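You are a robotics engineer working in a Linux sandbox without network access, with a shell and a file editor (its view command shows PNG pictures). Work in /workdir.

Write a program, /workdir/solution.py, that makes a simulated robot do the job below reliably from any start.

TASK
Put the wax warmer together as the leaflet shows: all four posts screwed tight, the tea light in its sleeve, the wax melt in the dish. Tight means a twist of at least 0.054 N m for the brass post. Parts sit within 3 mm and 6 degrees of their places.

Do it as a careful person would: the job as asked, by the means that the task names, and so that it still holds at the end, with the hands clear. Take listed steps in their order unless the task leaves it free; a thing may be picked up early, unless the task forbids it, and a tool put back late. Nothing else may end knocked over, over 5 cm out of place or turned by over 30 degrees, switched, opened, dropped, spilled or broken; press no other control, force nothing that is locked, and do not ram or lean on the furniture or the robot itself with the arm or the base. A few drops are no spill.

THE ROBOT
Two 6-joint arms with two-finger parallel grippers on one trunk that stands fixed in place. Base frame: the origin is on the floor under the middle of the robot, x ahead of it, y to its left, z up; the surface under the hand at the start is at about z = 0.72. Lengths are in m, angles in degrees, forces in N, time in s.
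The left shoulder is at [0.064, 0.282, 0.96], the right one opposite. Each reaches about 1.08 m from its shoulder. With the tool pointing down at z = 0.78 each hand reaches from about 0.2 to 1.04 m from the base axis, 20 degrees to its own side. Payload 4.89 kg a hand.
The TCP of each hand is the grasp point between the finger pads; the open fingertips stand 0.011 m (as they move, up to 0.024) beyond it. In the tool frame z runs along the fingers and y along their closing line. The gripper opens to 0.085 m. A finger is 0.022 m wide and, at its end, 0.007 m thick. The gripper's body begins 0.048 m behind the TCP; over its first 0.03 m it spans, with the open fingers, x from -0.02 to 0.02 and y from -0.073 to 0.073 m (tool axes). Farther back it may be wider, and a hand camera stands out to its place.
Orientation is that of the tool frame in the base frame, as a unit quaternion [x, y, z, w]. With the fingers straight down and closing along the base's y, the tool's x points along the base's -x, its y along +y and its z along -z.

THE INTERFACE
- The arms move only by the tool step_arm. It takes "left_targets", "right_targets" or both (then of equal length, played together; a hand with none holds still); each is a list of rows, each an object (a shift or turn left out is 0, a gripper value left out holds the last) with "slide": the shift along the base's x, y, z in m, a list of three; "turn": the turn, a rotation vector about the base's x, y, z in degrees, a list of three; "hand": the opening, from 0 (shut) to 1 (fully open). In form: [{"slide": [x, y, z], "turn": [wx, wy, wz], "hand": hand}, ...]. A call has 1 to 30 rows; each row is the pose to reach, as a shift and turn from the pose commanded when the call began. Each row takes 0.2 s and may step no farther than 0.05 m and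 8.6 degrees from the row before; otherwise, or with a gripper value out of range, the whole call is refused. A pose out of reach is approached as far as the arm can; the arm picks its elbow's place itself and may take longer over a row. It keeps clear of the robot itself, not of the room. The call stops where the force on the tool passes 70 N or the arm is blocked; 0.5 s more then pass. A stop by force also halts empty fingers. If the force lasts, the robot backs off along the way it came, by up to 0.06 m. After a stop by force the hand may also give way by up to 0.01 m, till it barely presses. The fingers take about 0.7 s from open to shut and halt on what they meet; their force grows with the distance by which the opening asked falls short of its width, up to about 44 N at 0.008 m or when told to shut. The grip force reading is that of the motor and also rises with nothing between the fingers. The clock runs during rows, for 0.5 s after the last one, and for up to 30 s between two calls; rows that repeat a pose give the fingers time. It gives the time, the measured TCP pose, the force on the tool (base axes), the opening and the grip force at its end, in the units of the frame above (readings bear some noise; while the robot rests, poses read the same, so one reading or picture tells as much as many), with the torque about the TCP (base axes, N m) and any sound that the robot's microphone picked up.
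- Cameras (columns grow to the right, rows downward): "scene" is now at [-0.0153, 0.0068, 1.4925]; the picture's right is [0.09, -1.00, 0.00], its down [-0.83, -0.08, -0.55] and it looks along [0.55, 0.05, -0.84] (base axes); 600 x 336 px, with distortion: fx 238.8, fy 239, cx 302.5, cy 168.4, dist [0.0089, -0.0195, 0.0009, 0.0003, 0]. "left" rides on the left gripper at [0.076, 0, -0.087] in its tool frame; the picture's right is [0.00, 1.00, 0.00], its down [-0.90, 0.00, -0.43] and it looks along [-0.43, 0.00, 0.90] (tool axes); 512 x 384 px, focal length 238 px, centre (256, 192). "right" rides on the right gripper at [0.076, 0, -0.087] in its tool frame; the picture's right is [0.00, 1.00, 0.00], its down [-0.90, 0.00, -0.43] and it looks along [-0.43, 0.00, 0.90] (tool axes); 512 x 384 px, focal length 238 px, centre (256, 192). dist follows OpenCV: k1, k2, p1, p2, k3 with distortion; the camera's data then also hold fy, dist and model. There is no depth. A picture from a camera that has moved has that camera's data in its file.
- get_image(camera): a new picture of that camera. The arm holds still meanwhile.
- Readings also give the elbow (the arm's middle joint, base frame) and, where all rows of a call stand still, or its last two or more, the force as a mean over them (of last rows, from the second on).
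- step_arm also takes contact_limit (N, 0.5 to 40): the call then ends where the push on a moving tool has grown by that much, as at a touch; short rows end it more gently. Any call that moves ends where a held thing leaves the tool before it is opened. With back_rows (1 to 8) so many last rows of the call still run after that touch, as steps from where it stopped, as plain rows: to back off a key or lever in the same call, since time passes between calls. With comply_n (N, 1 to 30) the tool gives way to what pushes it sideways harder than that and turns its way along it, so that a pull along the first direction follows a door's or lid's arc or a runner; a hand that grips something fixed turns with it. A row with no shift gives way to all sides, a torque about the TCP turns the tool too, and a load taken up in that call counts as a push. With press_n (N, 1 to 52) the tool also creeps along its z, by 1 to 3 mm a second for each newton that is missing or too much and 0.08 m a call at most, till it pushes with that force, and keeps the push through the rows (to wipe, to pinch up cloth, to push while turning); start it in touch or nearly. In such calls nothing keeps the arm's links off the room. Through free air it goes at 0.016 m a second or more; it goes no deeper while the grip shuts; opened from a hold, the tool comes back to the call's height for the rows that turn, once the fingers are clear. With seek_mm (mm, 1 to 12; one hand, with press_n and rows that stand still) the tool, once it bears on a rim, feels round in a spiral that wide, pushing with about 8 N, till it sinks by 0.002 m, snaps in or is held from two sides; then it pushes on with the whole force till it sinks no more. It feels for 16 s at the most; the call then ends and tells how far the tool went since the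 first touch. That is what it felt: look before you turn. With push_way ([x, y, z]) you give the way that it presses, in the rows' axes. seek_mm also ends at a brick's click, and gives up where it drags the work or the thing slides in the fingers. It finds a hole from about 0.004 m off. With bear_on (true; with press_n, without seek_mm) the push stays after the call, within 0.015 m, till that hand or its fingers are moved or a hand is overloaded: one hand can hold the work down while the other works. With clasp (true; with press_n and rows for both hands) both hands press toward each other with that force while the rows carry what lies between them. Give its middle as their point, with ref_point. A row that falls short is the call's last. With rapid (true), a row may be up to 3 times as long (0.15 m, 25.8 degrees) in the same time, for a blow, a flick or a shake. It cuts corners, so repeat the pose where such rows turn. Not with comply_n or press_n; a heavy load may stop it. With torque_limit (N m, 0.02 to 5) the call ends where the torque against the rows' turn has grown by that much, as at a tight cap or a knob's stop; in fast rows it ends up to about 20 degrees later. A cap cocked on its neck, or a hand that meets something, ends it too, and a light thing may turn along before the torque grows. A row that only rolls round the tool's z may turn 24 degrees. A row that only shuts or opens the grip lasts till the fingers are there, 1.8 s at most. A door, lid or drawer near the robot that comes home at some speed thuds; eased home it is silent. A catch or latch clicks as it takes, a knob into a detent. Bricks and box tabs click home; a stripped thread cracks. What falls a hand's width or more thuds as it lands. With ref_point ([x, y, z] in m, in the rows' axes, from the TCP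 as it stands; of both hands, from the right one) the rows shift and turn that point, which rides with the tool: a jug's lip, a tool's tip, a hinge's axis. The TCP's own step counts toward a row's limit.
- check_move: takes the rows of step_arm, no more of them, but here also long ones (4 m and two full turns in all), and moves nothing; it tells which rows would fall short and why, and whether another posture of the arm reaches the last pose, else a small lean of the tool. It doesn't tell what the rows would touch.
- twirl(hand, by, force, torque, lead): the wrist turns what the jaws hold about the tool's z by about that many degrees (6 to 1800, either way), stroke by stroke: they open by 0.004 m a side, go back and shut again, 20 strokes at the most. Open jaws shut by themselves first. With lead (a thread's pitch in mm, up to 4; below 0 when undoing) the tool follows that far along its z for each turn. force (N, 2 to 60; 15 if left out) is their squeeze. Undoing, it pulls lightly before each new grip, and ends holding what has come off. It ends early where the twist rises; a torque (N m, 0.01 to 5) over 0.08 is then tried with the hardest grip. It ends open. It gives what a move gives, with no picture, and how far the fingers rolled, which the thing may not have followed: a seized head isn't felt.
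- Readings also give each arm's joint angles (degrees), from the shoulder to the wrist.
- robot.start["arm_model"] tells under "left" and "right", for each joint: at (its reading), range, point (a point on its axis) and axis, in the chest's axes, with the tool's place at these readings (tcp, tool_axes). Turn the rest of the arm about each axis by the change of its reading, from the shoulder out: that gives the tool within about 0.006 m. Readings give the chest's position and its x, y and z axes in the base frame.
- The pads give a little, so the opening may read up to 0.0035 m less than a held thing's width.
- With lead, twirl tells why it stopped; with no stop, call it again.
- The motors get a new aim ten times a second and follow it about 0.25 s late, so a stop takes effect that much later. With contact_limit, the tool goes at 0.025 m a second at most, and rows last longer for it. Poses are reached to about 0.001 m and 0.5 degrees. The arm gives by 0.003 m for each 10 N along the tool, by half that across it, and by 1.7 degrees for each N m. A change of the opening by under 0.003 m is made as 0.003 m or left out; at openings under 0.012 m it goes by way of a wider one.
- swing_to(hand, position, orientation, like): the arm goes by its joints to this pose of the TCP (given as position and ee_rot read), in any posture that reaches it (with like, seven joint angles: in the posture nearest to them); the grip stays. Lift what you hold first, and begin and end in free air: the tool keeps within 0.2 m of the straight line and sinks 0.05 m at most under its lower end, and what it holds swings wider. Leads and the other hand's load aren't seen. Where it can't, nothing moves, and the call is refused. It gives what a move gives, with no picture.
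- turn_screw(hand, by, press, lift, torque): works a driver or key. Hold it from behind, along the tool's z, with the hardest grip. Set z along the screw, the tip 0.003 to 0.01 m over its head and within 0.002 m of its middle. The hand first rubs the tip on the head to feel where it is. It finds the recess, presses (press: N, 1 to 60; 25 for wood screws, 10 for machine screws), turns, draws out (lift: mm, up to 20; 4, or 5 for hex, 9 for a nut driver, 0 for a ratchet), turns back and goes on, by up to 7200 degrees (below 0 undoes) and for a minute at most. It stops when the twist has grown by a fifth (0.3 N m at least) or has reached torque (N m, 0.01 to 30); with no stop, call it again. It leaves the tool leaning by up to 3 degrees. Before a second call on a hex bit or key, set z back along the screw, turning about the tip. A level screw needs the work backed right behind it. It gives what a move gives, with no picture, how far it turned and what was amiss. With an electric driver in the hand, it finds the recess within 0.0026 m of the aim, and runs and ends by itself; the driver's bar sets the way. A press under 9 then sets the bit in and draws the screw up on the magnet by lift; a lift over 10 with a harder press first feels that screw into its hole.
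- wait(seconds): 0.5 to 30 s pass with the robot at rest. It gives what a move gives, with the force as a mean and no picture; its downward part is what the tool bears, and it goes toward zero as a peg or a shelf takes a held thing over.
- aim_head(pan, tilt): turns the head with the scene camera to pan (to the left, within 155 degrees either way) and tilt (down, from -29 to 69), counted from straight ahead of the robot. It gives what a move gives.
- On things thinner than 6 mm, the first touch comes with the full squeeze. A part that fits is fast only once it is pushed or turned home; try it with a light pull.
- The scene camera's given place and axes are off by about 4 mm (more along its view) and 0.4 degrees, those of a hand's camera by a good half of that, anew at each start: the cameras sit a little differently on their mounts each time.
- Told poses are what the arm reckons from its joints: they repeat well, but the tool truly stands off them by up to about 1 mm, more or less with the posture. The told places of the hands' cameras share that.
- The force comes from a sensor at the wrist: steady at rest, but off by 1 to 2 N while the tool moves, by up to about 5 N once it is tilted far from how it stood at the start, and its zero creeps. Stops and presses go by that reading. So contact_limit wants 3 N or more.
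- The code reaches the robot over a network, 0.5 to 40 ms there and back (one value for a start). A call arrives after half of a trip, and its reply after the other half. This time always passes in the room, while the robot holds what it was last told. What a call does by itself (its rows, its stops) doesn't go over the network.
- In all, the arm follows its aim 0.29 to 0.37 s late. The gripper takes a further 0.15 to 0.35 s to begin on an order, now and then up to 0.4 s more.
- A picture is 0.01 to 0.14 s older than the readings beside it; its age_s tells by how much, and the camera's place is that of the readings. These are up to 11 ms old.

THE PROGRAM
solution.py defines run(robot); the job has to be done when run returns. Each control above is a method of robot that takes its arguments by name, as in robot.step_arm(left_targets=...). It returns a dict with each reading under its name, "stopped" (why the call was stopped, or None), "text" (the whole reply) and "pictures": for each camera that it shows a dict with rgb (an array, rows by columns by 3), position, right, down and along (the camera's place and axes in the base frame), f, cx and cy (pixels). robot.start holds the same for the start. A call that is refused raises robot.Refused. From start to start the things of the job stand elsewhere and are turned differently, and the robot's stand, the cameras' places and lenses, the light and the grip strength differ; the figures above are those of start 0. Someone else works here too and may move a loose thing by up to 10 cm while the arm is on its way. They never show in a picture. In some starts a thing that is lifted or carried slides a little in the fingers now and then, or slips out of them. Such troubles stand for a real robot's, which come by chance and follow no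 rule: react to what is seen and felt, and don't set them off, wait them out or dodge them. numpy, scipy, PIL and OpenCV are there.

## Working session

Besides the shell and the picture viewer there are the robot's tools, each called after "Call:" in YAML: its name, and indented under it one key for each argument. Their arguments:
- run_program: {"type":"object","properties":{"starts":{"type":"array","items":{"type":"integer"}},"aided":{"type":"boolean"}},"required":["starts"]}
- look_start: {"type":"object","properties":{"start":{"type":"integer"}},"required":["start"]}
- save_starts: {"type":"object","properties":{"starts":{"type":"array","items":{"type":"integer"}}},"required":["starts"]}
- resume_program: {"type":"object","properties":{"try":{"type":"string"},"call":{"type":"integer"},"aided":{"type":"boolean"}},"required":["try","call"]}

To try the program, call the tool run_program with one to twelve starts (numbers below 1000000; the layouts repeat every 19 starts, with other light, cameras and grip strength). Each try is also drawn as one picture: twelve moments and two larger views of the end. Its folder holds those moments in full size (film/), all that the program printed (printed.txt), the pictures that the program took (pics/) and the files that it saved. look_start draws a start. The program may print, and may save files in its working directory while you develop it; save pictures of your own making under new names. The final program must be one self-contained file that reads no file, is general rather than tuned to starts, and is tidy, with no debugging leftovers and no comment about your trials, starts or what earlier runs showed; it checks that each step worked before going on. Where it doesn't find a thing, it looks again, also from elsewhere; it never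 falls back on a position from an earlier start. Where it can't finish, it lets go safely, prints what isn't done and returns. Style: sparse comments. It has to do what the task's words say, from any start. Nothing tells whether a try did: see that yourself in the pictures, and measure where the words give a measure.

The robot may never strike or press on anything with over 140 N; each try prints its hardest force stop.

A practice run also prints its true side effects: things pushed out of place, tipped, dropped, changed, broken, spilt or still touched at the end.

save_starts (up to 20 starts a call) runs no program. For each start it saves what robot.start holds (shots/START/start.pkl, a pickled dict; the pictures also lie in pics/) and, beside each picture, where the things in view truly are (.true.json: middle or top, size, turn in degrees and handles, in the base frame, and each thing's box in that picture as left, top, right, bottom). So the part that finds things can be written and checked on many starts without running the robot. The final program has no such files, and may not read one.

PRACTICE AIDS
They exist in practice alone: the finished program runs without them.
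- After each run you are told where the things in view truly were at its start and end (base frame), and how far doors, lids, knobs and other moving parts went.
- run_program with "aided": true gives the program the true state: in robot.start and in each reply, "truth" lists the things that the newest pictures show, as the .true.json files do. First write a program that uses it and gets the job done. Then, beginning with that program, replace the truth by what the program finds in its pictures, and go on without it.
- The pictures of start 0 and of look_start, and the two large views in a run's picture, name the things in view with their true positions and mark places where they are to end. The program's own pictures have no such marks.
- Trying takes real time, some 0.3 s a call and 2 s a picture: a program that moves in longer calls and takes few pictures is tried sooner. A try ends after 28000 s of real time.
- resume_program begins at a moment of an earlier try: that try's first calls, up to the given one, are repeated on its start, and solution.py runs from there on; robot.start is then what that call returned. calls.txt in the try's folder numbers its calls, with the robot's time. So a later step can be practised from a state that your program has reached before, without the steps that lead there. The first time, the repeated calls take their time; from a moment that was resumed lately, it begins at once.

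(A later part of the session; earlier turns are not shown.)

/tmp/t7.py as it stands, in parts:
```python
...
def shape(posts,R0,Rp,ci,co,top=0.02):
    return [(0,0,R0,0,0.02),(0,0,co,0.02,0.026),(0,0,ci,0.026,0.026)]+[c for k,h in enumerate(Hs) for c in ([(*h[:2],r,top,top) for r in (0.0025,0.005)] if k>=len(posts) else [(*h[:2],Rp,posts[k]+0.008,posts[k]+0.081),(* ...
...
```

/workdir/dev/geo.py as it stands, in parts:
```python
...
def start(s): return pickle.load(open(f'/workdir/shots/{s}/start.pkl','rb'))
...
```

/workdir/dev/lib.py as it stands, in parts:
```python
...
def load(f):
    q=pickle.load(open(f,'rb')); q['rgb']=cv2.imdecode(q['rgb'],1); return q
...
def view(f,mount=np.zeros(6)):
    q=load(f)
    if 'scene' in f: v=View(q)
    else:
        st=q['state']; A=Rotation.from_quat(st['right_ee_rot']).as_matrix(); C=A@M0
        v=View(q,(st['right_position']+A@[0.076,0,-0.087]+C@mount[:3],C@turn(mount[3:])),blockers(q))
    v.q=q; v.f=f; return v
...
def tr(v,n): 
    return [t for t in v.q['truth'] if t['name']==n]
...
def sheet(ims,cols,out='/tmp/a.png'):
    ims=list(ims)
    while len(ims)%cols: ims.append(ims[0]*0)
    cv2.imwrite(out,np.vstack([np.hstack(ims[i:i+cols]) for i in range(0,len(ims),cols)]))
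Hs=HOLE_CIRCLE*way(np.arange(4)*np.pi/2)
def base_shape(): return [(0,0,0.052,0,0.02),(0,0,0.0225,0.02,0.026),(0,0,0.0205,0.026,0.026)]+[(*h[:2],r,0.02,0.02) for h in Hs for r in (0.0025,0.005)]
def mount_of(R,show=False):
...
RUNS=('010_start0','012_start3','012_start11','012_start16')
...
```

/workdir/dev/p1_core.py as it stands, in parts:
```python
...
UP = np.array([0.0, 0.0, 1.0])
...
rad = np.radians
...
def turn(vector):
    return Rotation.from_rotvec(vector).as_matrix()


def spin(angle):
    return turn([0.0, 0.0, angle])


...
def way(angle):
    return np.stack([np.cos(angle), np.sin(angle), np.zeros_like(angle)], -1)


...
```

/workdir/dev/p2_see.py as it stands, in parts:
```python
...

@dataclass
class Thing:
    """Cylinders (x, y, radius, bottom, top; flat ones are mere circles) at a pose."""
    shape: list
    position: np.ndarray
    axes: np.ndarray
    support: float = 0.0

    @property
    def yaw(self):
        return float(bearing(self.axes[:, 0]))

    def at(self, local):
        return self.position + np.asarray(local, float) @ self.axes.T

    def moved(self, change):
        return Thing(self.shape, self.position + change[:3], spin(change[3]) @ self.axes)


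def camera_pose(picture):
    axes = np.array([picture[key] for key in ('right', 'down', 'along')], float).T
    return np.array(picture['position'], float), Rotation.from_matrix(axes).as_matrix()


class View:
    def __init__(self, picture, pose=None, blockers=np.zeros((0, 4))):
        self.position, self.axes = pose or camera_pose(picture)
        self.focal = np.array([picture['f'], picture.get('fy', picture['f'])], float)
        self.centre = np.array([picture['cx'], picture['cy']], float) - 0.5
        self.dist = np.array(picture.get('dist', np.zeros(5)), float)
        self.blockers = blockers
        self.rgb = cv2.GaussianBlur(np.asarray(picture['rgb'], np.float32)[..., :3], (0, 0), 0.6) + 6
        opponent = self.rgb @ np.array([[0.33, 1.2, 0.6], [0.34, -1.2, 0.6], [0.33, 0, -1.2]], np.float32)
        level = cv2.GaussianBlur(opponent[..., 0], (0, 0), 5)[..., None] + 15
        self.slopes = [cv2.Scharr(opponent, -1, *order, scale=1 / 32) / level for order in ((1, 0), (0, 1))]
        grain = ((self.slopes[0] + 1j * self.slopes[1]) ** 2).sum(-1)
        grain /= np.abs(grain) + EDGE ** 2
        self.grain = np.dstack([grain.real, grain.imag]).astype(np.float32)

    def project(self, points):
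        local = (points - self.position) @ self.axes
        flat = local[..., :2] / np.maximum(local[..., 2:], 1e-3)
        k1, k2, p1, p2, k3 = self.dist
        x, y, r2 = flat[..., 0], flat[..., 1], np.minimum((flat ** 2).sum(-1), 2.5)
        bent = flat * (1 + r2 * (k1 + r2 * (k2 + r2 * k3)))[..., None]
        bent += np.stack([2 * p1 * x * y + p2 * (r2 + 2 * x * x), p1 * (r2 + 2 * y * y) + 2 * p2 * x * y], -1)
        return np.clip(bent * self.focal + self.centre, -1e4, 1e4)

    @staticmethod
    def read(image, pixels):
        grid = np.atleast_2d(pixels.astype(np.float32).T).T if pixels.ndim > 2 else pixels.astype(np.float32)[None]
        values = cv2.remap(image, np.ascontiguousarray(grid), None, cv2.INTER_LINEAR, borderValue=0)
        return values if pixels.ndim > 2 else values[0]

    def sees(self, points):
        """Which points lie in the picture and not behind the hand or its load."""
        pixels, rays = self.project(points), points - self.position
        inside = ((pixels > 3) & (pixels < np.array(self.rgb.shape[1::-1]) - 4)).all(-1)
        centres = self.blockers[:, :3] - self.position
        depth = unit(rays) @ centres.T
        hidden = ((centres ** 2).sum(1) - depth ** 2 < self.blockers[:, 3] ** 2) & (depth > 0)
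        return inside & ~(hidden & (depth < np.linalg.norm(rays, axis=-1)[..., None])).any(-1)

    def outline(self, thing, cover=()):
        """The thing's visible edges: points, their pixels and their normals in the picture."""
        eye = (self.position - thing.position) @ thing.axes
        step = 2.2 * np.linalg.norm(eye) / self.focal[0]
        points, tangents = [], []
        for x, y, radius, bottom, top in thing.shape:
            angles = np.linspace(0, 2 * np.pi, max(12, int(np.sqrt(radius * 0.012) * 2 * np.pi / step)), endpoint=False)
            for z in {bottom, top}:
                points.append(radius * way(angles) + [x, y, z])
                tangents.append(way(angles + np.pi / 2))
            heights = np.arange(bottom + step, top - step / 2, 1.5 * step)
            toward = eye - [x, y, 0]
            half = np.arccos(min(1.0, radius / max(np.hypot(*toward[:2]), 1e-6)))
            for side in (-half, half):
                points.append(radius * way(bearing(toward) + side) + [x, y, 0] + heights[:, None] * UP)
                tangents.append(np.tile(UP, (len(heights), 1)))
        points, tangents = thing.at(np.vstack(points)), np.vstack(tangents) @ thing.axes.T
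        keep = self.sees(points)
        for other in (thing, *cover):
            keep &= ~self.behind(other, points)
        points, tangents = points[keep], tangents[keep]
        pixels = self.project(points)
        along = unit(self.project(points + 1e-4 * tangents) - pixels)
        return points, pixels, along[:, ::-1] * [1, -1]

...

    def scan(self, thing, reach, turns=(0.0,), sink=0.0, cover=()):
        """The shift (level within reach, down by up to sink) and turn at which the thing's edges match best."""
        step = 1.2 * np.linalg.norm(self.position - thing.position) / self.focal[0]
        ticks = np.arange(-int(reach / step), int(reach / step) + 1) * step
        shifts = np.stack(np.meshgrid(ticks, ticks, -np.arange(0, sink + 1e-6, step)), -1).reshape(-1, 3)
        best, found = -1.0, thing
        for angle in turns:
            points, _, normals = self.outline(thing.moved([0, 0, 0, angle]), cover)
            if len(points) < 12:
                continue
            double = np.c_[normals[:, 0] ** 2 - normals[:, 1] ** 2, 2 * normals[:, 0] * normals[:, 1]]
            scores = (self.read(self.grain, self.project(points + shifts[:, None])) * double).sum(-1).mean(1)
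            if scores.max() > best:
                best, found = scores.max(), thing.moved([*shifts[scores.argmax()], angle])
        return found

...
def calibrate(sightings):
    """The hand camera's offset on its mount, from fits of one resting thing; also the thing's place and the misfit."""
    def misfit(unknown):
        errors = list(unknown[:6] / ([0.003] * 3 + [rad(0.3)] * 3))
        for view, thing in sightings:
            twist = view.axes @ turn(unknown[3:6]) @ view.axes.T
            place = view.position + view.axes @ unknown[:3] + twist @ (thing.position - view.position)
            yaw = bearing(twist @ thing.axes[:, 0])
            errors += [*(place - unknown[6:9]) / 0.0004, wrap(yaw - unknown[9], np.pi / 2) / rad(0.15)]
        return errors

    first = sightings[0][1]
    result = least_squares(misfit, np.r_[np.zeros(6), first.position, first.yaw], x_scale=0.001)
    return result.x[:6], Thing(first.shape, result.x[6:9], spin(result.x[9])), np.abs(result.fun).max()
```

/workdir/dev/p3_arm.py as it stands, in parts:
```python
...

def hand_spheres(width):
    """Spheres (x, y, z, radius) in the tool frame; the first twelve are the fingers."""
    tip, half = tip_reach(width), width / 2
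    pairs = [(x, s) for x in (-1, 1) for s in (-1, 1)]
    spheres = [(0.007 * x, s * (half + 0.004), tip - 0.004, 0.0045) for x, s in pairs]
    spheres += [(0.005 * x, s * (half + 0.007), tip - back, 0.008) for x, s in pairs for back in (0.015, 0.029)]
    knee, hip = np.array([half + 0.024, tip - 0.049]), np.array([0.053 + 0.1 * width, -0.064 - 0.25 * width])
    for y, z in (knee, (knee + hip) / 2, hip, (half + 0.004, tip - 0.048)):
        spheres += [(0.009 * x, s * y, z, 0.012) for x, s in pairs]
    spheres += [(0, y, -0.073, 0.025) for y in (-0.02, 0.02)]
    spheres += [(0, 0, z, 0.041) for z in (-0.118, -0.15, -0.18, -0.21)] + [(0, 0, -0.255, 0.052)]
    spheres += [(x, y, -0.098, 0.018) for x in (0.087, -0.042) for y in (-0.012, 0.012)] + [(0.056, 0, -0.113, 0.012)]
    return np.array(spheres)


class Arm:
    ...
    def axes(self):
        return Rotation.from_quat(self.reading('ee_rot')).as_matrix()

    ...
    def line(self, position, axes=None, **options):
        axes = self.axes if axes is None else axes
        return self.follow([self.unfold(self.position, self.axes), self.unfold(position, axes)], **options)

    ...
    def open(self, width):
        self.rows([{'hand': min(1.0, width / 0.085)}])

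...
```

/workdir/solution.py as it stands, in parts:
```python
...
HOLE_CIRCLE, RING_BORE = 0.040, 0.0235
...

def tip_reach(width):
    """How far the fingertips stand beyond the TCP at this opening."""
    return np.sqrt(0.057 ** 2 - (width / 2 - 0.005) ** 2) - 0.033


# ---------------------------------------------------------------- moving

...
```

```bash
cd /workdir; cat >> dev/lib.py <<'E'
import json
def shot(s,cam):
    d=pickle.load(open(f'/workdir/shots/{s}/start.pkl','rb')); q=dict(d['pictures'][cam]); q['truth']=json.load(open(f'/workdir/shots/{s}/pics/000_{cam}.true.json'))['things']
    B=np.zeros((0,4))
    if cam!='scene':
        A=Rotation.from_quat(d[cam+'_ee_rot']).as_matrix(); S=hand_spheres(0.085); S=S[S[:,2]>-0.09]; B=np.c_[d[cam+'_position']+S[:,:3]@A.T,S[:,3]*1.3]
    v=View(q,None,B); v.q=q; v.f=f'{s}{cam}'; return v
def truths(s):
    T={}
    for c in ('scene','left','right'):
        for x in json.load(open(f'/workdir/shots/{s}/pics/000_{c}.true.json'))['things']:
            if x['name']=='brass post': T.setdefault('posts',set()).add(tuple(x['centre']))
            else: T.setdefault(x['name'],x)
    T['posts']=sorted(T['posts'],key=lambda p:p[1]); return T
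E
cat > /tmp/t8.py <<'E'
exec(open('/workdir/dev/lib.py').read())
M=pickle.load(open('/tmp/M.pkl','rb'))
V=[shot(s,c) for s in range(19) for c in('scene','right','left')]
V+=[view(f,M[R]) for R in RUNS[1:] for f in sorted(glob.glob(f'runs/{R}/*.pkl')) if any(k in f for k in('_see','survey','tight','_rack','cal'))]
ang=np.arange(12)*np.pi/6
F={'warmer base':(0.031,0.02),'top ring':(0.031,0.015),'tea light':(0.010,0.016),'melt dish':(0.012,0.012),'wax melt':(0.006,0.02),'amber glass sleeve':(0.0255,0.04)}
out={}
for v in V:
    lg=np.log(v.rgb); C=np.dstack([lg[...,0]-lg[...,1],lg[...,2]-lg[...,1],lg.mean(2)]).astype(np.float32)
    G=np.stack(np.meshgrid(np.arange(0.3,0.8,0.01),np.arange(-0.35,0.35,0.01),0.72),-1).reshape(-1,3); G=G[v.sees(G)]
    if len(G)<30: continue
    c=v.read(C,v.project(G)); c=c[np.hypot(c[:,0],c[:,1])<0.2]; w=np.median(c,0); cam='scene' if 'scene' in v.f else 'hand'
    out.setdefault((cam,'white'),[]).append(w); out.setdefault((cam,'table sd'),[]).append(np.percentile(abs(c-w),75,axis=0))
    for t in v.q['truth']:
        if t['name'] in F and t['foot_top_z'][0]<0.722:
            r,h=F[t['name']]; p=np.r_[t['centre'][:2],0.72]; P=p+r*way(ang)+UP*h
            if not v.sees(P).all(): continue
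            s=np.median(v.read(C,v.project(p+(t['size'][0]/2+0.025)*way(ang))),0)
            out.setdefault((cam,t['name']),[]).append(np.median(v.read(C,v.project(P)),0)-[w[0],w[1],s[2]])
        if t['name']=='brass post' and t['foot_top_z'][0]<0.726:
            p=np.r_[t['centre'][:2],0.72]
            for n,P in (('post',p+np.arange(0.04,0.08,0.005)[:,None]*UP),('rack',p+[[0,0.024,0.028],[-0.01,0.02,0.028],[-0.01,-0.02,0.028],[-0.01,0,0.028]])):
                if v.sees(P).all(): out.setdefault((cam,n),[]).append(np.median(v.read(C,v.project(P)),0)-w)
for k in sorted(out):
    o=np.array(out[k]); print(str(k).ljust(32),len(o),'a',np.percentile(o[:,0],[2,15,50,85,98]),'b',np.percentile(o[:,1],[2,15,50,85,98]),'L',np.percentile(o[:,2],[2,15,50,85,98]))
E
python3 /tmp/t8.py
```

```text
('hand', 'amber glass sleeve')   36 a [0.19 0.22 0.25 0.3  0.33] b [-0.47 -0.4  -0.33 -0.28 -0.23] L [-0.52 -0.44 -0.35 -0.2  -0.04]
('hand', 'melt dish')            30 a [0.02 0.02 0.03 0.04 0.04] b [-0.06 -0.06 -0.05 -0.05 -0.04] L [0.13 0.16 0.2  0.3  0.39]
('hand', 'post')                 152 a [0.2  0.27 0.3  0.36 0.44] b [-0.96 -0.82 -0.69 -0.57 -0.32] L [-1.08 -0.9  -0.79 -0.68 -0.54]
('hand', 'rack')                 168 a [0.17 0.18 0.2  0.21 0.23] b [-0.37 -0.34 -0.32 -0.3  -0.25] L [-0.53 -0.37 -0.24 -0.14 -0.05]
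('hand', 'table sd')             93 a [0.01 0.01 0.01 0.02 0.05] b [0.01 0.01 0.01 0.02 0.05] L [0.12 0.16 0.21 0.25 0.32]
('hand', 'tea light')            51 a [-0.02  0.01  0.03  0.04  0.07] b [-0.07 -0.04 -0.03 -0.01  0.01] L [0.17 0.34 0.41 0.49 0.55]
('hand', 'top ring')             36 a [0.42 0.44 0.47 0.48 0.49] b [-0.33 -0.32 -0.31 -0.29 -0.28] L [-0.34 -0.25 -0.19 -0.15 -0.06]
('hand', 'warmer base')          51 a [0.39 0.44 0.48 0.5  0.52] b [-0.33 -0.32 -0.31 -0.29 -0.27] L [-0.5  -0.3  -0.24 -0.17 -0.1 ]
('hand', 'wax melt')             30 a [0.18 0.19 0.21 0.23 0.24] b [0.29 0.31 0.34 0.36 0.37] L [-0.07  0.    0.02  0.05  0.11]
('hand', 'white')                93 a [-0.01  0.    0.01  0.03  0.04] b [-0.06 -0.05 -0.03 -0.    0.01] L [4.71 4.86 5.04 5.16 5.27]
('scene', 'amber glass sleeve')  19 a [0.14 0.18 0.21 0.27 0.28] b [-0.37 -0.33 -0.27 -0.2  -0.15] L [-0.41 -0.36 -0.3  -0.18 -0.06]
('scene', 'melt dish')           19 a [0.02 0.03 0.03 0.03 0.04] b [-0.06 -0.06 -0.05 -0.05 -0.04] L [0.15 0.18 0.2  0.23 0.27]
('scene', 'post')                76 a [0.02 0.13 0.21 0.24 0.26] b [-0.48 -0.44 -0.38 -0.19 -0.03] L [-1.19 -0.82 -0.69 -0.51 -0.07]
('scene', 'rack')                76 a [0.1  0.17 0.2  0.21 0.23] b [-0.36 -0.34 -0.32 -0.26 -0.13] L [-0.98 -0.48 -0.35 -0.24 -0.1 ]
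('scene', 'table sd')            19 a [0.01 0.02 0.02 0.02 0.05] b [0.01 0.01 0.02 0.03 0.06] L [0.17 0.18 0.2  0.24 0.47]
('scene', 'tea light')           19 a [-0.01  0.02  0.02  0.03  0.04] b [-0.04 -0.04 -0.03 -0.02 -0.  ] L [0.27 0.37 0.4  0.44 0.59]
('scene', 'top ring')            19 a [0.43 0.44 0.45 0.48 0.48] b [-0.31 -0.31 -0.29 -0.28 -0.27] L [-0.36 -0.27 -0.22 -0.18 -0.15]
('scene', 'warmer base')         19 a [0.44 0.46 0.48 0.49 0.5 ] b [-0.33 -0.33 -0.32 -0.31 -0.3 ] L [-0.3  -0.29 -0.23 -0.2  -0.19]
('scene', 'wax melt')            19 a [0.11 0.16 0.19 0.21 0.21] b [0.18 0.26 0.32 0.34 0.34] L [-0.03 -0.01  0.    0.02  0.05]
('scene', 'white')               19 a [-0.02 -0.01  0.02  0.03  0.05] b [-0.05 -0.03 -0.01  0.    0.02] L [4.96 5.   5.07 5.14 5.19]
```

```bash
cd /workdir; cat > /tmp/t9.py <<'E'
exec(open('/workdir/dev/lib.py').read())
M=pickle.load(open('/tmp/M.pkl','rb'))
ims=[]
V=[view(glob.glob(f'runs/{R}/*survey.pkl')[0],M[R]) for R in RUNS[1:]]+[shot(s,'scene') for s in (1,2,9)]
for v in V:
    L=tr(v,'wax warmer leaflet')[0]; print(L)
    A=spin(rad(L['yaw']+90)); foot=np.r_[L['centre'][:2],0.72]-0.094*A[:,0]; B=A@turn([0,rad(27),0])
    d,y=np.meshgrid(np.arange(0.32,-0.03,-0.001),np.arange(0.25,-0.25,-0.001),indexing='ij')
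    P=foot+d[...,None]*B[:,2]+y[...,None]*B[:,1]
    im=v.read(v.rgb,v.project(P)).clip(0,255).astype(np.uint8)[...,::-1].copy()
    for k in range(0,500,50): cv2.line(im,(k,0),(k,350),(0,255,0) if k==250 else (255,120,0),1)
    for k in range(320,0,-50): cv2.line(im,(0,k),(500,k),(255,120,0),1)
    ims.append(cv2.resize(im,None,fx=1.25,fy=1.25))
sheet(ims,3)
E
python3 /tmp/t9.py
```

```text
{'name': 'wax warmer leaflet', 'centre': [0.797, 0.015, 0.848], 'size': [0.42, 0.188, 0.257], 'yaw': -91.0, 'tilt': 0, 'foot_top_z': [0.72, 0.977]}
{'name': 'wax warmer leaflet', 'centre': [0.792, 0.144, 0.848], 'size': [0.42, 0.188, 0.257], 'yaw': -88.0, 'tilt': 0, 'foot_top_z': [0.72, 0.977]}
{'name': 'wax warmer leaflet', 'centre': [0.846, 0.015, 0.848], 'size': [0.42, 0.188, 0.257], 'yaw': -90.0, 'tilt': 0, 'foot_top_z': [0.72, 0.977]}
{'name': 'wax warmer leaflet', 'centre': [0.79, 0.108, 0.848], 'size': [0.42, 0.188, 0.257], 'yaw': -88.0, 'tilt': 0, 'foot_top_z': [0.72, 0.977], 'box': [249, 58, 360, 139]}
{'name': 'wax warmer leaflet', 'centre': [0.795, 0.016, 0.848], 'size': [0.42, 0.188, 0.257], 'yaw': -90.0, 'tilt': 0, 'foot_top_z': [0.72, 0.977], 'box': [214, 58, 327, 139]}
{'name': 'wax warmer leaflet', 'centre': [0.784, -0.003, 0.848], 'size': [0.42, 0.188, 0.257], 'yaw': -86.0, 'tilt': 0, 'foot_top_z': [0.72, 0.977], 'box': [268, 50, 397, 139]}
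```

View /tmp/a.png

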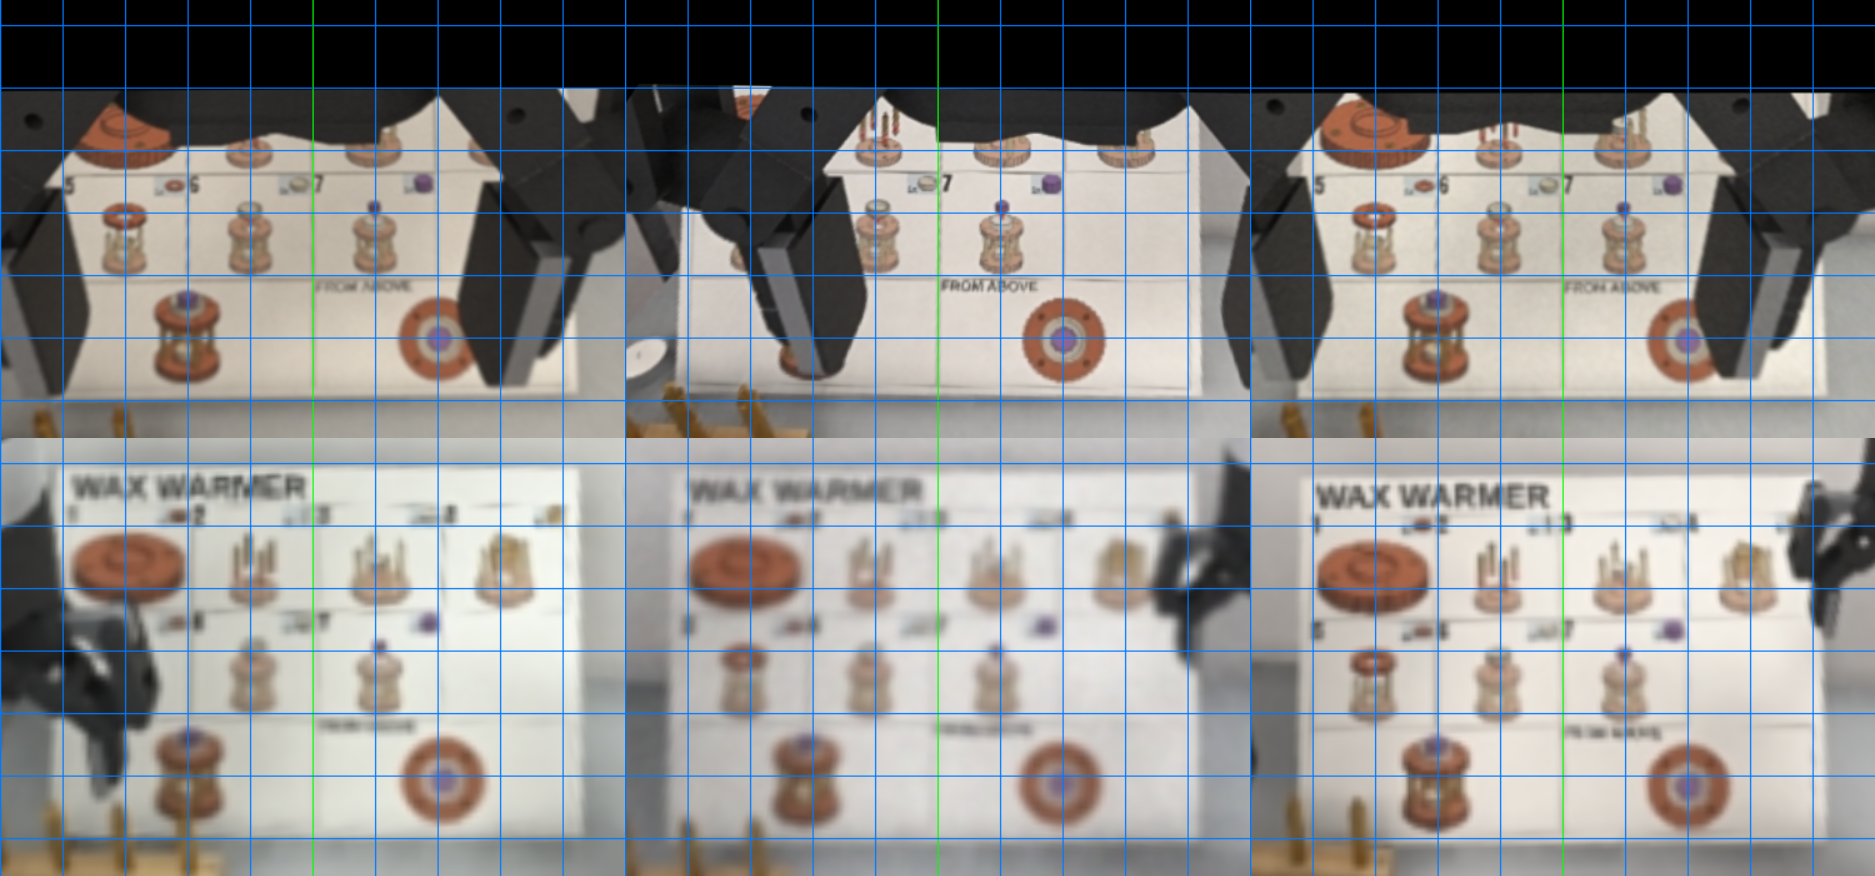

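```bash
cd /workdir; cat > dev/p1_core.py <<'E'
"""Assembles the wax warmer: posts, tea light, sleeve, top ring, dish, wax melt."""
from collections import namedtuple
from dataclasses import dataclass, replace

import cv2
import numpy as np
from scipy.optimize import least_squares
from scipy.spatial.transform import Rotation

UP = np.array([0.0, 0.0, 1.0])
DOWN = np.diag([-1.0, 1.0, -1.0])
QUARTER = np.pi / 2
rad = np.radians


class Trouble(Exception):
    """A step did not work out."""


def turn(vector):
    return Rotation.from_rotvec(vector).as_matrix()


def spin(angle):
    return turn([0.0, 0.0, angle])


def aim(heading, pitch=0.0):
    """Tool axes: fingers down, camera looking along heading, fingertips swung that way by pitch."""
    return spin(heading) @ turn([0.0, -pitch, 0.0]) @ DOWN


def way(angle):
    return np.stack([np.cos(angle), np.sin(angle), np.zeros_like(angle)], -1)


def bearing(vector):
    return np.arctan2(vector[..., 1], vector[..., 0])


def wrap(angle, period=2 * np.pi):
    return (angle + period / 2) % period - period / 2


def unit(vector):
    return vector / np.maximum(np.linalg.norm(vector, axis=-1, keepdims=True), 1e-12)


def gap(a, b):
    return float(np.hypot(*(np.asarray(a)[:2] - np.asarray(b)[:2])))


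def circle(radius, z, count=12):
    return radius * way(np.arange(count) * 2 * np.pi / count) + z * UP


def lattice(xs, ys, zs):
    return np.stack(np.meshgrid(xs, ys, zs, indexing='ij'), -1).reshape(-1, 3).astype(float)


# ---------------------------------------------------------------- the kit (m)

BENCH = 0.72
BASE_RADIUS, BASE_TOP, COLLAR_TOP = 0.0517, 0.020, 0.026
HOLES = circle(0.040, BASE_TOP, 4)
POST_RADIUS, POST_LENGTH, STUD, SHOULDER, STUD_DROP = 0.006, 0.091, 0.008, 0.081, 0.0045
SLOTS, RACK_TOP = lattice(0, [-0.072, -0.024, 0.024, 0.072], 0.004), 0.028
SHEET = turn([0.0, rad(27), 0.0])
TIGHT = 0.054

# Colours as log(red / green), log(blue / green) and log brightness against the bench, and their spreads.
CLAY = (0.47, -0.31, 0.0), (0.11, 0.11, 9.0)
WOOD = (0.20, -0.32, 0.0), (0.07, 0.12, 9.0)
AMBER = (0.24, -0.33, 0.0), (0.10, 0.15, 9.0)
BRASS = (0.25, -0.65, 0.0), (0.15, 0.28, 9.0)
PURPLE = (0.20, 0.33, 0.0), (0.09, 0.13, 9.0)
WHITE = (0.025, -0.03, 0.42), (0.05, 0.05, 0.17)
CREAM = (0.03, -0.055, 0.20), (0.025, 0.028, 0.17)

# shape: cylinders (x, y, radius, bottom, top), the flat ones being mere circles.
# face: points that show the colour; around: points that do not.
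Model = namedtuple('Model', 'shape colour face around')


def post_shape(x, y, foot, hidden=STUD):
    return [(x, y, 0.0058, foot + hidden, foot + SHOULDER), (x, y, 0.003, foot + SHOULDER, foot + 0.087)]


def sheet_spots(grow):
    """Points on (or, grown, around) the three large clay-coloured pictures of the leaflet."""
    spots = [(-0.1, 0.048, 0.027, 0.027), (0.15, 0.213, 0.036, 0.019), (0.1, 0.068, 0.016, 0.003),
             (0.1, 0.023, 0.016, 0.002)]
    dial = circle(1.0, 0.0)
    return np.vstack([np.c_[dial[:, 2], y + (a + grow) * dial[:, 0], z + (b + grow) * dial[:, 1]]
                      for y, z, a, b in spots]) @ SHEET.T


MODELS = {
    'base': Model([(0, 0, BASE_RADIUS, 0, BASE_TOP), (0, 0, 0.0225, BASE_TOP, COLLAR_TOP),
                   (0, 0, 0.0205, COLLAR_TOP, COLLAR_TOP)], CLAY,
                  np.vstack([circle(0.045, BASE_TOP), circle(0.008, BASE_TOP)]), circle(0.068, 0.01, 16)),
    'post': Model(post_shape(0, 0, 0) + [(0, 0, 0.0023, 0.0005, STUD), (0, 0, 0.0015, 0.087, POST_LENGTH)], BRASS,
                  lattice(0, 0, np.linspace(0.012, 0.078, 12)), lattice(0, [-0.014, 0.014], np.linspace(0, 0.09, 7))),
    'tea light': Model([(0, 0, 0.019, 0, 0.0157)], WHITE,
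                       np.vstack([circle(0.007, 0.016, 6), circle(0.014, 0.016)]), circle(0.028, 0.016, 16)),
    'sleeve': Model([(0, 0, 0.027, 0, 0.046), (0, 0, 0.024, 0.046, 0.046)], AMBER,
                    np.vstack([circle(0.022, 0.038), circle(0.022, 0.02)]), circle(0.05, 0.023, 16)),
    'top ring': Model([(0, 0, BASE_RADIUS, 0, 0.015), (0, 0, 0.0235, 0.015, 0.015)]
                      + [(x, y, 0.0035, 0.015, 0.015) for x, y, _ in HOLES], CLAY,
                      np.vstack([circle(0.031, 0.015), circle(0.046, 0.015)]),
                      np.vstack([circle(0.066, 0.008), circle(0.005, 0.008)])),
    'dish': Model([(0, 0, 0.029, 0.008, 0.024), (0, 0, 0.0255, 0.024, 0.024)], CREAM,
                  np.vstack([circle(0.01, 0.018, 6), circle(0.026, 0.022, 16)]), circle(0.042, 0.016, 16)),
    'wax melt': Model([(0, 0, 0.0153, 0, 0.02)], PURPLE,
                      np.vstack([circle(0.004, 0.01, 4), circle(0.01, 0.01, 8)]), circle(0.03, 0.01, 16)),
    'rack': Model([], WOOD, lattice([-0.011, 0.0], [-0.088, -0.048, -0.036, 0.0, 0.036, 0.048, 0.088], 0.022),
                  np.vstack([lattice([-0.04, 0.04], np.linspace(-0.09, 0.09, 5), 0.0),
                             lattice([-0.02, -0.01, 0.0], [-0.116, -0.108, 0.125], 0.018)])),
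    'leaflet': Model([], CLAY, sheet_spots(0.0), sheet_spots(0.014)),
}

# grip: width between the pads; tips: height of the fingertips on the part; seat: height of its foot when fitted;
# rim: how much higher it rests when it misses its seat.
Part = namedtuple('Part', 'radius height grip tips seat rim')
PARTS = {
    'tea light': Part(0.019, 0.016, 0.038, 0.0072, 0.020, 0.006),
    'sleeve': Part(0.027, 0.046, 0.054, 0.024, 0.020, 0.006),
    'top ring': Part(0.052, 0.015, 0.031, 0.002, 0.092, 0.010),
    'dish': Part(0.029, 0.024, 0.058, 0.010, 0.099, 0.008),
    'wax melt': Part(0.016, 0.020, 0.032, 0.011, 0.113, 0.010),
}
E
python3 - <<'E'
s=open('/workdir/dev/p3_arm.py').read()
s=s.replace('''def hand_spheres(width):''','''def tip_reach(width):
    """How far the fingertips stand beyond the TCP at this opening."""
    return np.sqrt(0.057 ** 2 - (width / 2 - 0.005) ** 2) - 0.033


def hand_spheres(width):''')
open('/workdir/dev/p3_arm.py','w').write(s)
s=open('/workdir/dev/p2_see.py').read()
s=s.replace(s[s.index("@dataclass"):s.index("def camera_pose")],'''@dataclass
class Thing:
    model: Model
    position: np.ndarray
    axes: np.ndarray
    support: float = 0.0

    @property
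    def yaw(self):
        return float(bearing(self.axes[:, 0]))

    @property
    def upright(self):
        return self.axes[2, 2] > 0.9

    @property
    def middle(self):
        return self.at(self.model.face.mean(0))

    def at(self, local):
        return self.position + np.asarray(local, float) @ self.axes.T

    def moved(self, change):
        """Shifted by x, y, z and turned about the upright through its middle."""
        twist = spin(change[3])
        return Thing(self.model, self.middle + change[:3] - twist @ (self.middle - self.position), twist @ self.axes)


''')
s=s.replace("thing.shape","thing.model.shape").replace("first.shape","first.model").replace("EDGE","self.EDGE")
s=s.replace(s[s.index("class View:"):s.index("    def project(")],'''class View:
    """One picture; blockers are spheres (x, y, z, radius) that stand in its way."""
    EDGE = 0.025

    def __init__(self, picture, pose=None, blockers=()):
        self.position, self.axes = pose or camera_pose(picture)
        self.focal = np.array([picture['f'], picture.get('fy', picture['f'])], float)
        self.centre = np.array([picture['cx'], picture['cy']], float) - 0.5
        self.dist = np.array(picture.get('dist', np.zeros(5)), float)
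        rgb = cv2.GaussianBlur(np.asarray(picture['rgb'], np.float32)[..., :3], (0, 0), 0.6) + 6
        self.clear = np.zeros(rgb.shape[:2], np.float32)
        self.clear[4:-4, 4:-4] = 1
        for sphere in blockers:
            self.hide(sphere[:3] + circle(sphere[3], 0.0) @ self.axes.T)

        opponent = rgb @ np.array([[0.33, 1.2, 0.6], [0.34, -1.2, 0.6], [0.33, 0, -1.2]], np.float32)
        level = cv2.GaussianBlur(opponent[..., 0], (0, 0), 5)[..., None] + 15
        self.slopes = [cv2.Scharr(opponent, -1, *order, scale=1 / 32) / level for order in ((1, 0), (0, 1))]
        grain = ((self.slopes[0] + 1j * self.slopes[1]) ** 2).sum(-1)
        grain /= np.abs(grain) + self.EDGE ** 2
        self.grain = np.dstack([grain.real, grain.imag]).astype(np.float32)

        self.tint = np.log(rgb) @ np.array([[1, 0, 1 / 3], [-1, -1, 1 / 3], [0, 1, 1 / 3]], np.float32)
        bench = self.read(self.tint, self.project(lattice(np.arange(0.3, 0.8, 0.01), np.arange(-0.4, 0.4, 0.01), BENCH)))
        grey = bench[(np.hypot(bench[:, 0], bench[:, 1]) < 0.2) & (bench[:, 2] > 4.2)]
        if len(grey):
            self.tint -= np.median(grey, axis=0)

    def hide(self, corners):
        corners = corners[(corners - self.position) @ self.axes[:, 2] > 0.005]
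        if len(corners) > 2:
            cv2.fillConvexPoly(self.clear, cv2.convexHull(self.project(corners).round().astype(np.int32)), 0)

''')
s=s.replace(s[s.index("    @staticmethod\n    def read("):s.index("    def outline(")],'''    @staticmethod
    def read(image, pixels):
        grid = np.ascontiguousarray(pixels.reshape(len(pixels), -1, 2), np.float32)
        return cv2.remap(image, grid, None, cv2.INTER_LINEAR).reshape(pixels.shape[:-1] + image.shape[2:])

    def likeness(self, model, positions, axes):
        """How well the colours suit the model at each position, from 0 to 1."""
        pixels = [self.project(positions[:, None] + points @ axes.T) for points in (model.face, model.around)]
        tints, seen = ([self.read(image, each) for each in pixels] for image in (self.tint, self.clear))
        ground = np.median(np.where(seen[1][..., None] > 0, tints[1], 0), axis=1, keepdims=True)
        colour, spread = model.colour
        colour = colour + np.clip(ground, [-0.04, -0.04, -1], [0.04, 0.04, 1])
        face, around = ((np.exp(-0.5 * (((tint - colour) / spread) ** 2).sum(-1)) * mask).sum(1)
                        / np.maximum(mask.sum(1), 0.7 * mask.shape[1]) for tint, mask in zip(tints, seen))
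        return face * (1 - around) ** 2

    def spot(self, model, positions, attitudes, count=4):
        """The likeliest poses, well apart; each attitude is a set of axes with the height of the middle."""
        positions = positions[self.read(self.clear, self.project(positions)) > 0]
        if not len(positions):
            return []
        starts = [positions + height * UP - axes @ model.face.mean(0) for axes, height in attitudes]
        scores = np.array([self.likeness(model, start, axes) for start, (axes, _) in zip(starts, attitudes)])
        found = []
        while len(found) < count and scores.max() > 0.15:
            k, n = np.unravel_index(scores.argmax(), scores.shape)
            found.append(Thing(model, starts[k][n], attitudes[k][0], float(scores[k, n])))
            scores[:, np.linalg.norm(positions - positions[n], axis=1) < 0.04] = 0
        return found

''')
s=s.replace("keep = self.sees(points)","keep = self.read(self.clear, self.project(points)) > 0.5")
s=s.replace("np.stack(np.meshgrid(ticks, ticks, -np.arange(0, sink + 1e-6, step)), -1).reshape(-1, 3)","lattice(ticks, ticks, 0.0)").replace("sink=0.0, ","").replace("The shift (level within reach, down by up to sink) and turn","The level shift and turn")
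open('/workdir/dev/p2_see.py','w').write(s)
s=open('/workdir/dev/lib.py').read()
s=s.replace("Hs=HOLE_CIRCLE*way(np.arange(4)*np.pi/2)","Hs=HOLES").replace("def base_shape(): return [(0,0,0.052,0,0.02),(0,0,0.0225,0.02,0.026),(0,0,0.0205,0.026,0.026)]+[(*h[:2],r,0.02,0.02) for h in Hs for r in (0.0025,0.005)]",
"def base_shape(): return MODELS['base']._replace(shape=MODELS['base'].shape+[(*h[:2],r,0.0202,0.0202) for h in Hs for r in (0.0025,0.005)])")
open('/workdir/dev/lib.py','w').write(s)
E
cat > /tmp/t10.py <<'E'
exec(open('/workdir/dev/lib.py').read())
import time
M=pickle.load(open('/tmp/M.pkl','rb'))
N={'base':'warmer base','tea light':'tea light','sleeve':'amber glass sleeve','top ring':'top ring','dish':'melt dish','wax melt':'wax melt'}
V=[(int(R[9:]),view(f,M[R])) for R in RUNS[1:] for f in sorted(glob.glob(f'runs/{R}/*.pkl'))[:3]]+[(s,shot(s,'scene')) for s in range(19)]
for s,v in V:
    T=truths(s); t0=time.time(); rk=np.mean(T['posts'][-1:],0)-[0,0.072,0]; m=MODELS['rack']
    def rep(c,p): 
        k=[i for i,t in enumerate(c) if gap(t.position,p)<0.02]
        oth=max([t.support for i,t in enumerate(c) if i not in k],default=0)
        return ('%d:%2.0fmm %.2f/%.2f'%(k[0],gap(c[k[0]].position,p)*1000,c[k[0]].support,oth) if k else '  MISS    /%.2f'%oth).ljust(17)
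    c=v.spot(m,lattice(np.arange(0.45,0.95,0.005),np.arange(-0.1,0.5,0.005),0.72),[(np.eye(3),m.face.mean(0)[2])]); o=rep(c,rk)
    m=MODELS['leaflet']; c=v.spot(m,lattice(rk[0]+np.arange(0.04,0.18,0.004),rk[1]+np.arange(-0.3,0.05,0.004),0.72),[(spin(a),m.face.mean(0)[2]) for a in rad(np.arange(-8,9,2))],1)
    L=T.get('wax warmer leaflet')
    if L and c:
        foot=np.r_[L['centre'][:2],0.72]-0.094*way(rad(L['yaw']+90)); o+='leaf %2.0f %2.0f %2.0f %.2f | '%(*(c[0].position-foot)[:2]*1000,np.degrees(c[0].yaw)-L['yaw']-90,c[0].support)
    else: o+='leaf ?  %.2f        | '%(c[0].support if c else 0)
    if c: v.hide(c[0].at(lattice(0,[-0.21,0.21],[0,0.3])@SHEET.T))
    for n,tn in N.items():
        m=MODELS[n]; c=v.spot(m,lattice(rk[0]+np.arange(-0.33,0.2,0.004),rk[1]+np.arange(-0.62,0.15,0.004),0.72),[(np.eye(3),m.face.mean(0)[2])])
        o+=rep(c,T[tn]['centre']) if tn in T else '?'
    print(v.f[-12:].ljust(12),o,'%.1fs'%(time.time()-t0))
E
python3 /tmp/t10.py
```

```text
00_scene.pkl 0: 6mm 0.81/0.58 leaf  7 -3 -1 0.40 | 0: 1mm 0.95/0.50 0: 7mm 0.53/0.38 0: 9mm 0.62/0.49 0: 3mm 0.87/0.30 0: 4mm 0.65/0.24 0: 4mm 0.98/0.00  1.0s
1_survey.pkl 0: 4mm 0.93/0.64 leaf  1 -0  1 0.59 | 0: 1mm 0.98/0.47 1: 9mm 0.59/0.69 3:11mm 0.43/0.60 0: 3mm 0.89/0.29 0: 0mm 0.85/0.35 0: 5mm 0.99/0.00  0.9s
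02_scene.pkl 0:11mm 0.84/0.56 leaf  7 -3 -1 0.30 | 0: 1mm 0.95/0.47 0: 4mm 0.49/0.40 0: 9mm 0.62/0.48 0: 3mm 0.82/0.30 0: 8mm 0.68/0.23 0: 7mm 0.97/0.00  1.1s
00_scene.pkl 0:18mm 0.83/0.53 leaf -2 -0 -2 0.43 | 0: 4mm 0.94/0.51 0: 5mm 0.68/0.52 3: 3mm 0.36/0.54 0:10mm 0.90/0.30 0: 3mm 0.82/0.48 0: 2mm 0.97/0.00  1.0s
1_survey.pkl 0:16mm 0.85/0.57 leaf 19 -193  6 0.35 | 0: 1mm 0.92/0.49 0: 5mm 0.63/0.56 0: 4mm 0.77/0.59 0: 2mm 0.98/0.29 0: 3mm 0.73/0.42 0: 4mm 0.96/0.00  0.9s
02_scene.pkl 0:18mm 0.83/0.53 leaf -2 -0 -2 0.44 | 0: 4mm 0.93/0.51 0: 5mm 0.69/0.45 3: 3mm 0.35/0.54 0:10mm 0.90/0.31 0: 3mm 0.77/0.52 0: 2mm 0.98/0.00  1.0s
00_scene.pkl 1:10mm 0.71/0.73 leaf -0  3 -2 0.34 | 0: 8mm 0.92/0.51 0: 5mm 0.89/0.40 0: 1mm 0.80/0.46 0:11mm 0.81/0.29 0: 7mm 0.79/0.29 0: 3mm 0.94/0.00  1.0s
1_survey.pkl 0: 5mm 0.89/0.61 leaf -2  2  0 0.55 | 0: 1mm 0.96/0.54 0: 4mm 0.69/0.56 0: 4mm 0.75/0.55 0: 3mm 0.95/0.33 0: 2mm 0.70/0.39 0: 5mm 0.97/0.00  0.9s
02_scene.pkl 1:10mm 0.72/0.74 leaf -0  3 -2 0.23 | 0: 7mm 0.91/0.51 0: 4mm 0.87/0.44 0: 1mm 0.83/0.45 0:11mm 0.80/0.29 0: 4mm 0.80/0.30 0: 4mm 0.95/0.00  1.0s
0scene       1:10mm 0.74/0.75 leaf -0  2  0 0.37 | 0: 6mm 0.93/0.49 0: 4mm 0.82/0.43 0: 1mm 0.77/0.55 0: 5mm 0.86/0.26 0: 1mm 0.81/0.22 0: 4mm 0.94/0.00  1.0s
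1scene       0:11mm 0.75/0.52 leaf -0 -2 -2 0.37 | 0:10mm 0.89/0.50 0: 4mm 0.78/0.58 0: 8mm 0.75/0.51 0: 9mm 0.84/0.32 0: 6mm 0.66/0.27 0: 3mm 0.97/0.00  1.0s
2scene       0: 7mm 0.77/0.57 leaf -3  6 -2 0.29 | 0:10mm 0.94/0.53 0: 7mm 0.91/0.48 0: 5mm 0.77/0.50 0: 9mm 0.81/0.26 0: 3mm 0.76/0.27 0: 6mm 0.95/0.00  1.0s
3scene       0:16mm 0.79/0.74 leaf  7 -3 -1 0.39 | 0: 1mm 0.95/0.50 0: 4mm 0.61/0.39 0:13mm 0.64/0.50 0: 3mm 0.87/0.29 0: 4mm 0.68/0.28 0: 4mm 0.97/0.00  1.0s
4scene       0: 7mm 0.76/0.59 leaf -10  6 -3 0.32 | 0:12mm 0.93/0.49 0:10mm 0.79/0.47 0: 9mm 0.75/0.48 0:14mm 0.83/0.26 0: 7mm 0.83/0.21 0:13mm 0.95/0.00  1.0s
5scene       0:15mm 0.82/0.55 leaf  5  6 -2 0.37 | 0: 8mm 0.95/0.52 0: 8mm 0.79/0.42 0: 1mm 0.76/0.53 0: 7mm 0.88/0.29 0: 4mm 0.80/0.25 0: 8mm 0.94/0.00  1.0s
6scene       0: 9mm 0.76/0.51 leaf  1  8 -1 0.32 | 0: 8mm 0.96/0.52 0: 5mm 0.89/0.45 0: 6mm 0.78/0.54 0: 9mm 0.87/0.27 0: 6mm 0.80/0.28 0: 4mm 0.94/0.00  0.9s
7scene       0:15mm 0.72/0.51 leaf ?  0.35        | 0: 7mm 0.95/0.50 0: 6mm 0.86/0.44 0:10mm 0.73/0.46 0:13mm 0.81/0.28 0:10mm 0.71/0.31 0:12mm 0.97/0.00  0.9s
8scene         MISS    /0.79  leaf ?  0.38        | 0:18mm 0.94/0.53 0:13mm 0.77/0.34 0:13mm 0.78/0.52 0:19mm 0.83/0.33 0:16mm 0.72/0.23 0:11mm 0.97/0.00  0.9s
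9scene       0: 4mm 0.73/0.48 leaf -6 -1  0 0.45 | 0:12mm 0.92/0.54 0:13mm 0.61/0.50 0: 7mm 0.61/0.41 0:11mm 0.93/0.31 0: 6mm 0.85/0.32 0: 5mm 0.98/0.00  0.9s
10scene      0: 6mm 0.73/0.52 leaf  6  2  0 0.30 | 0: 3mm 0.92/0.53 0: 4mm 0.88/0.45 0: 6mm 0.78/0.45 0: 4mm 0.72/0.32 0: 7mm 0.77/0.24 0: 6mm 0.94/0.00  0.9s
11scene      0:18mm 0.83/0.53 leaf -2 -0 -2 0.43 | 0: 4mm 0.94/0.50 0: 5mm 0.59/0.54 0: 1mm 0.81/0.54 0:10mm 0.91/0.30 0: 3mm 0.82/0.22 0: 2mm 0.97/0.00  0.9s
12scene      0:18mm 0.86/0.53 leaf -5 -3  0 0.39 | 0:13mm 0.94/0.52 0: 8mm 0.87/0.48 0: 9mm 0.79/0.52 0:10mm 0.85/0.30 0: 4mm 0.74/0.20 0: 3mm 0.98/0.00  1.0s
13scene      0: 7mm 0.76/0.52 leaf -4  2 -2 0.32 | 0:10mm 0.95/0.54 0: 3mm 0.81/0.40 0: 3mm 0.79/0.54 0:11mm 0.86/0.29 0: 6mm 0.83/0.31 0: 5mm 0.94/0.00  1.1s
14scene      0: 7mm 0.79/0.76 leaf  6  3 -1 0.32 | 0: 3mm 0.92/0.48 0: 8mm 0.67/0.35 0: 0mm 0.80/0.52 0: 5mm 0.85/0.25 0: 0mm 0.75/0.24 0: 1mm 0.97/0.00  1.1s
15scene      0: 5mm 0.80/0.56 leaf -3 -6  0 0.41 | 0: 9mm 0.92/0.52 0: 3mm 0.88/0.49 0: 4mm 0.77/0.52 0: 9mm 0.89/0.30 0: 2mm 0.80/0.22 0: 4mm 0.97/0.00  1.1s
16scene      1:10mm 0.72/0.74 leaf -0  3 -2 0.35 | 0: 8mm 0.92/0.52 0: 5mm 0.89/0.42 0: 1mm 0.82/0.46 0:11mm 0.82/0.29 0: 4mm 0.76/0.25 0: 4mm 0.95/0.00  1.2s
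17scene      0: 4mm 0.75/0.45 leaf  8  4 -1 0.35 | 0: 7mm 0.93/0.52 0: 7mm 0.88/0.45 0: 9mm 0.76/0.56 0: 5mm 0.86/0.30 0: 5mm 0.80/0.27 0: 7mm 0.97/0.00  1.1s
18scene      1:15mm 0.71/0.76 leaf  2 -1 -1 0.33 | 0: 3mm 0.92/0.48 0: 4mm 0.79/0.43 0: 5mm 0.65/0.54 0: 2mm 0.87/0.26 0: 4mm 0.78/0.33 0: 3mm 0.97/0.00  1.1s
```

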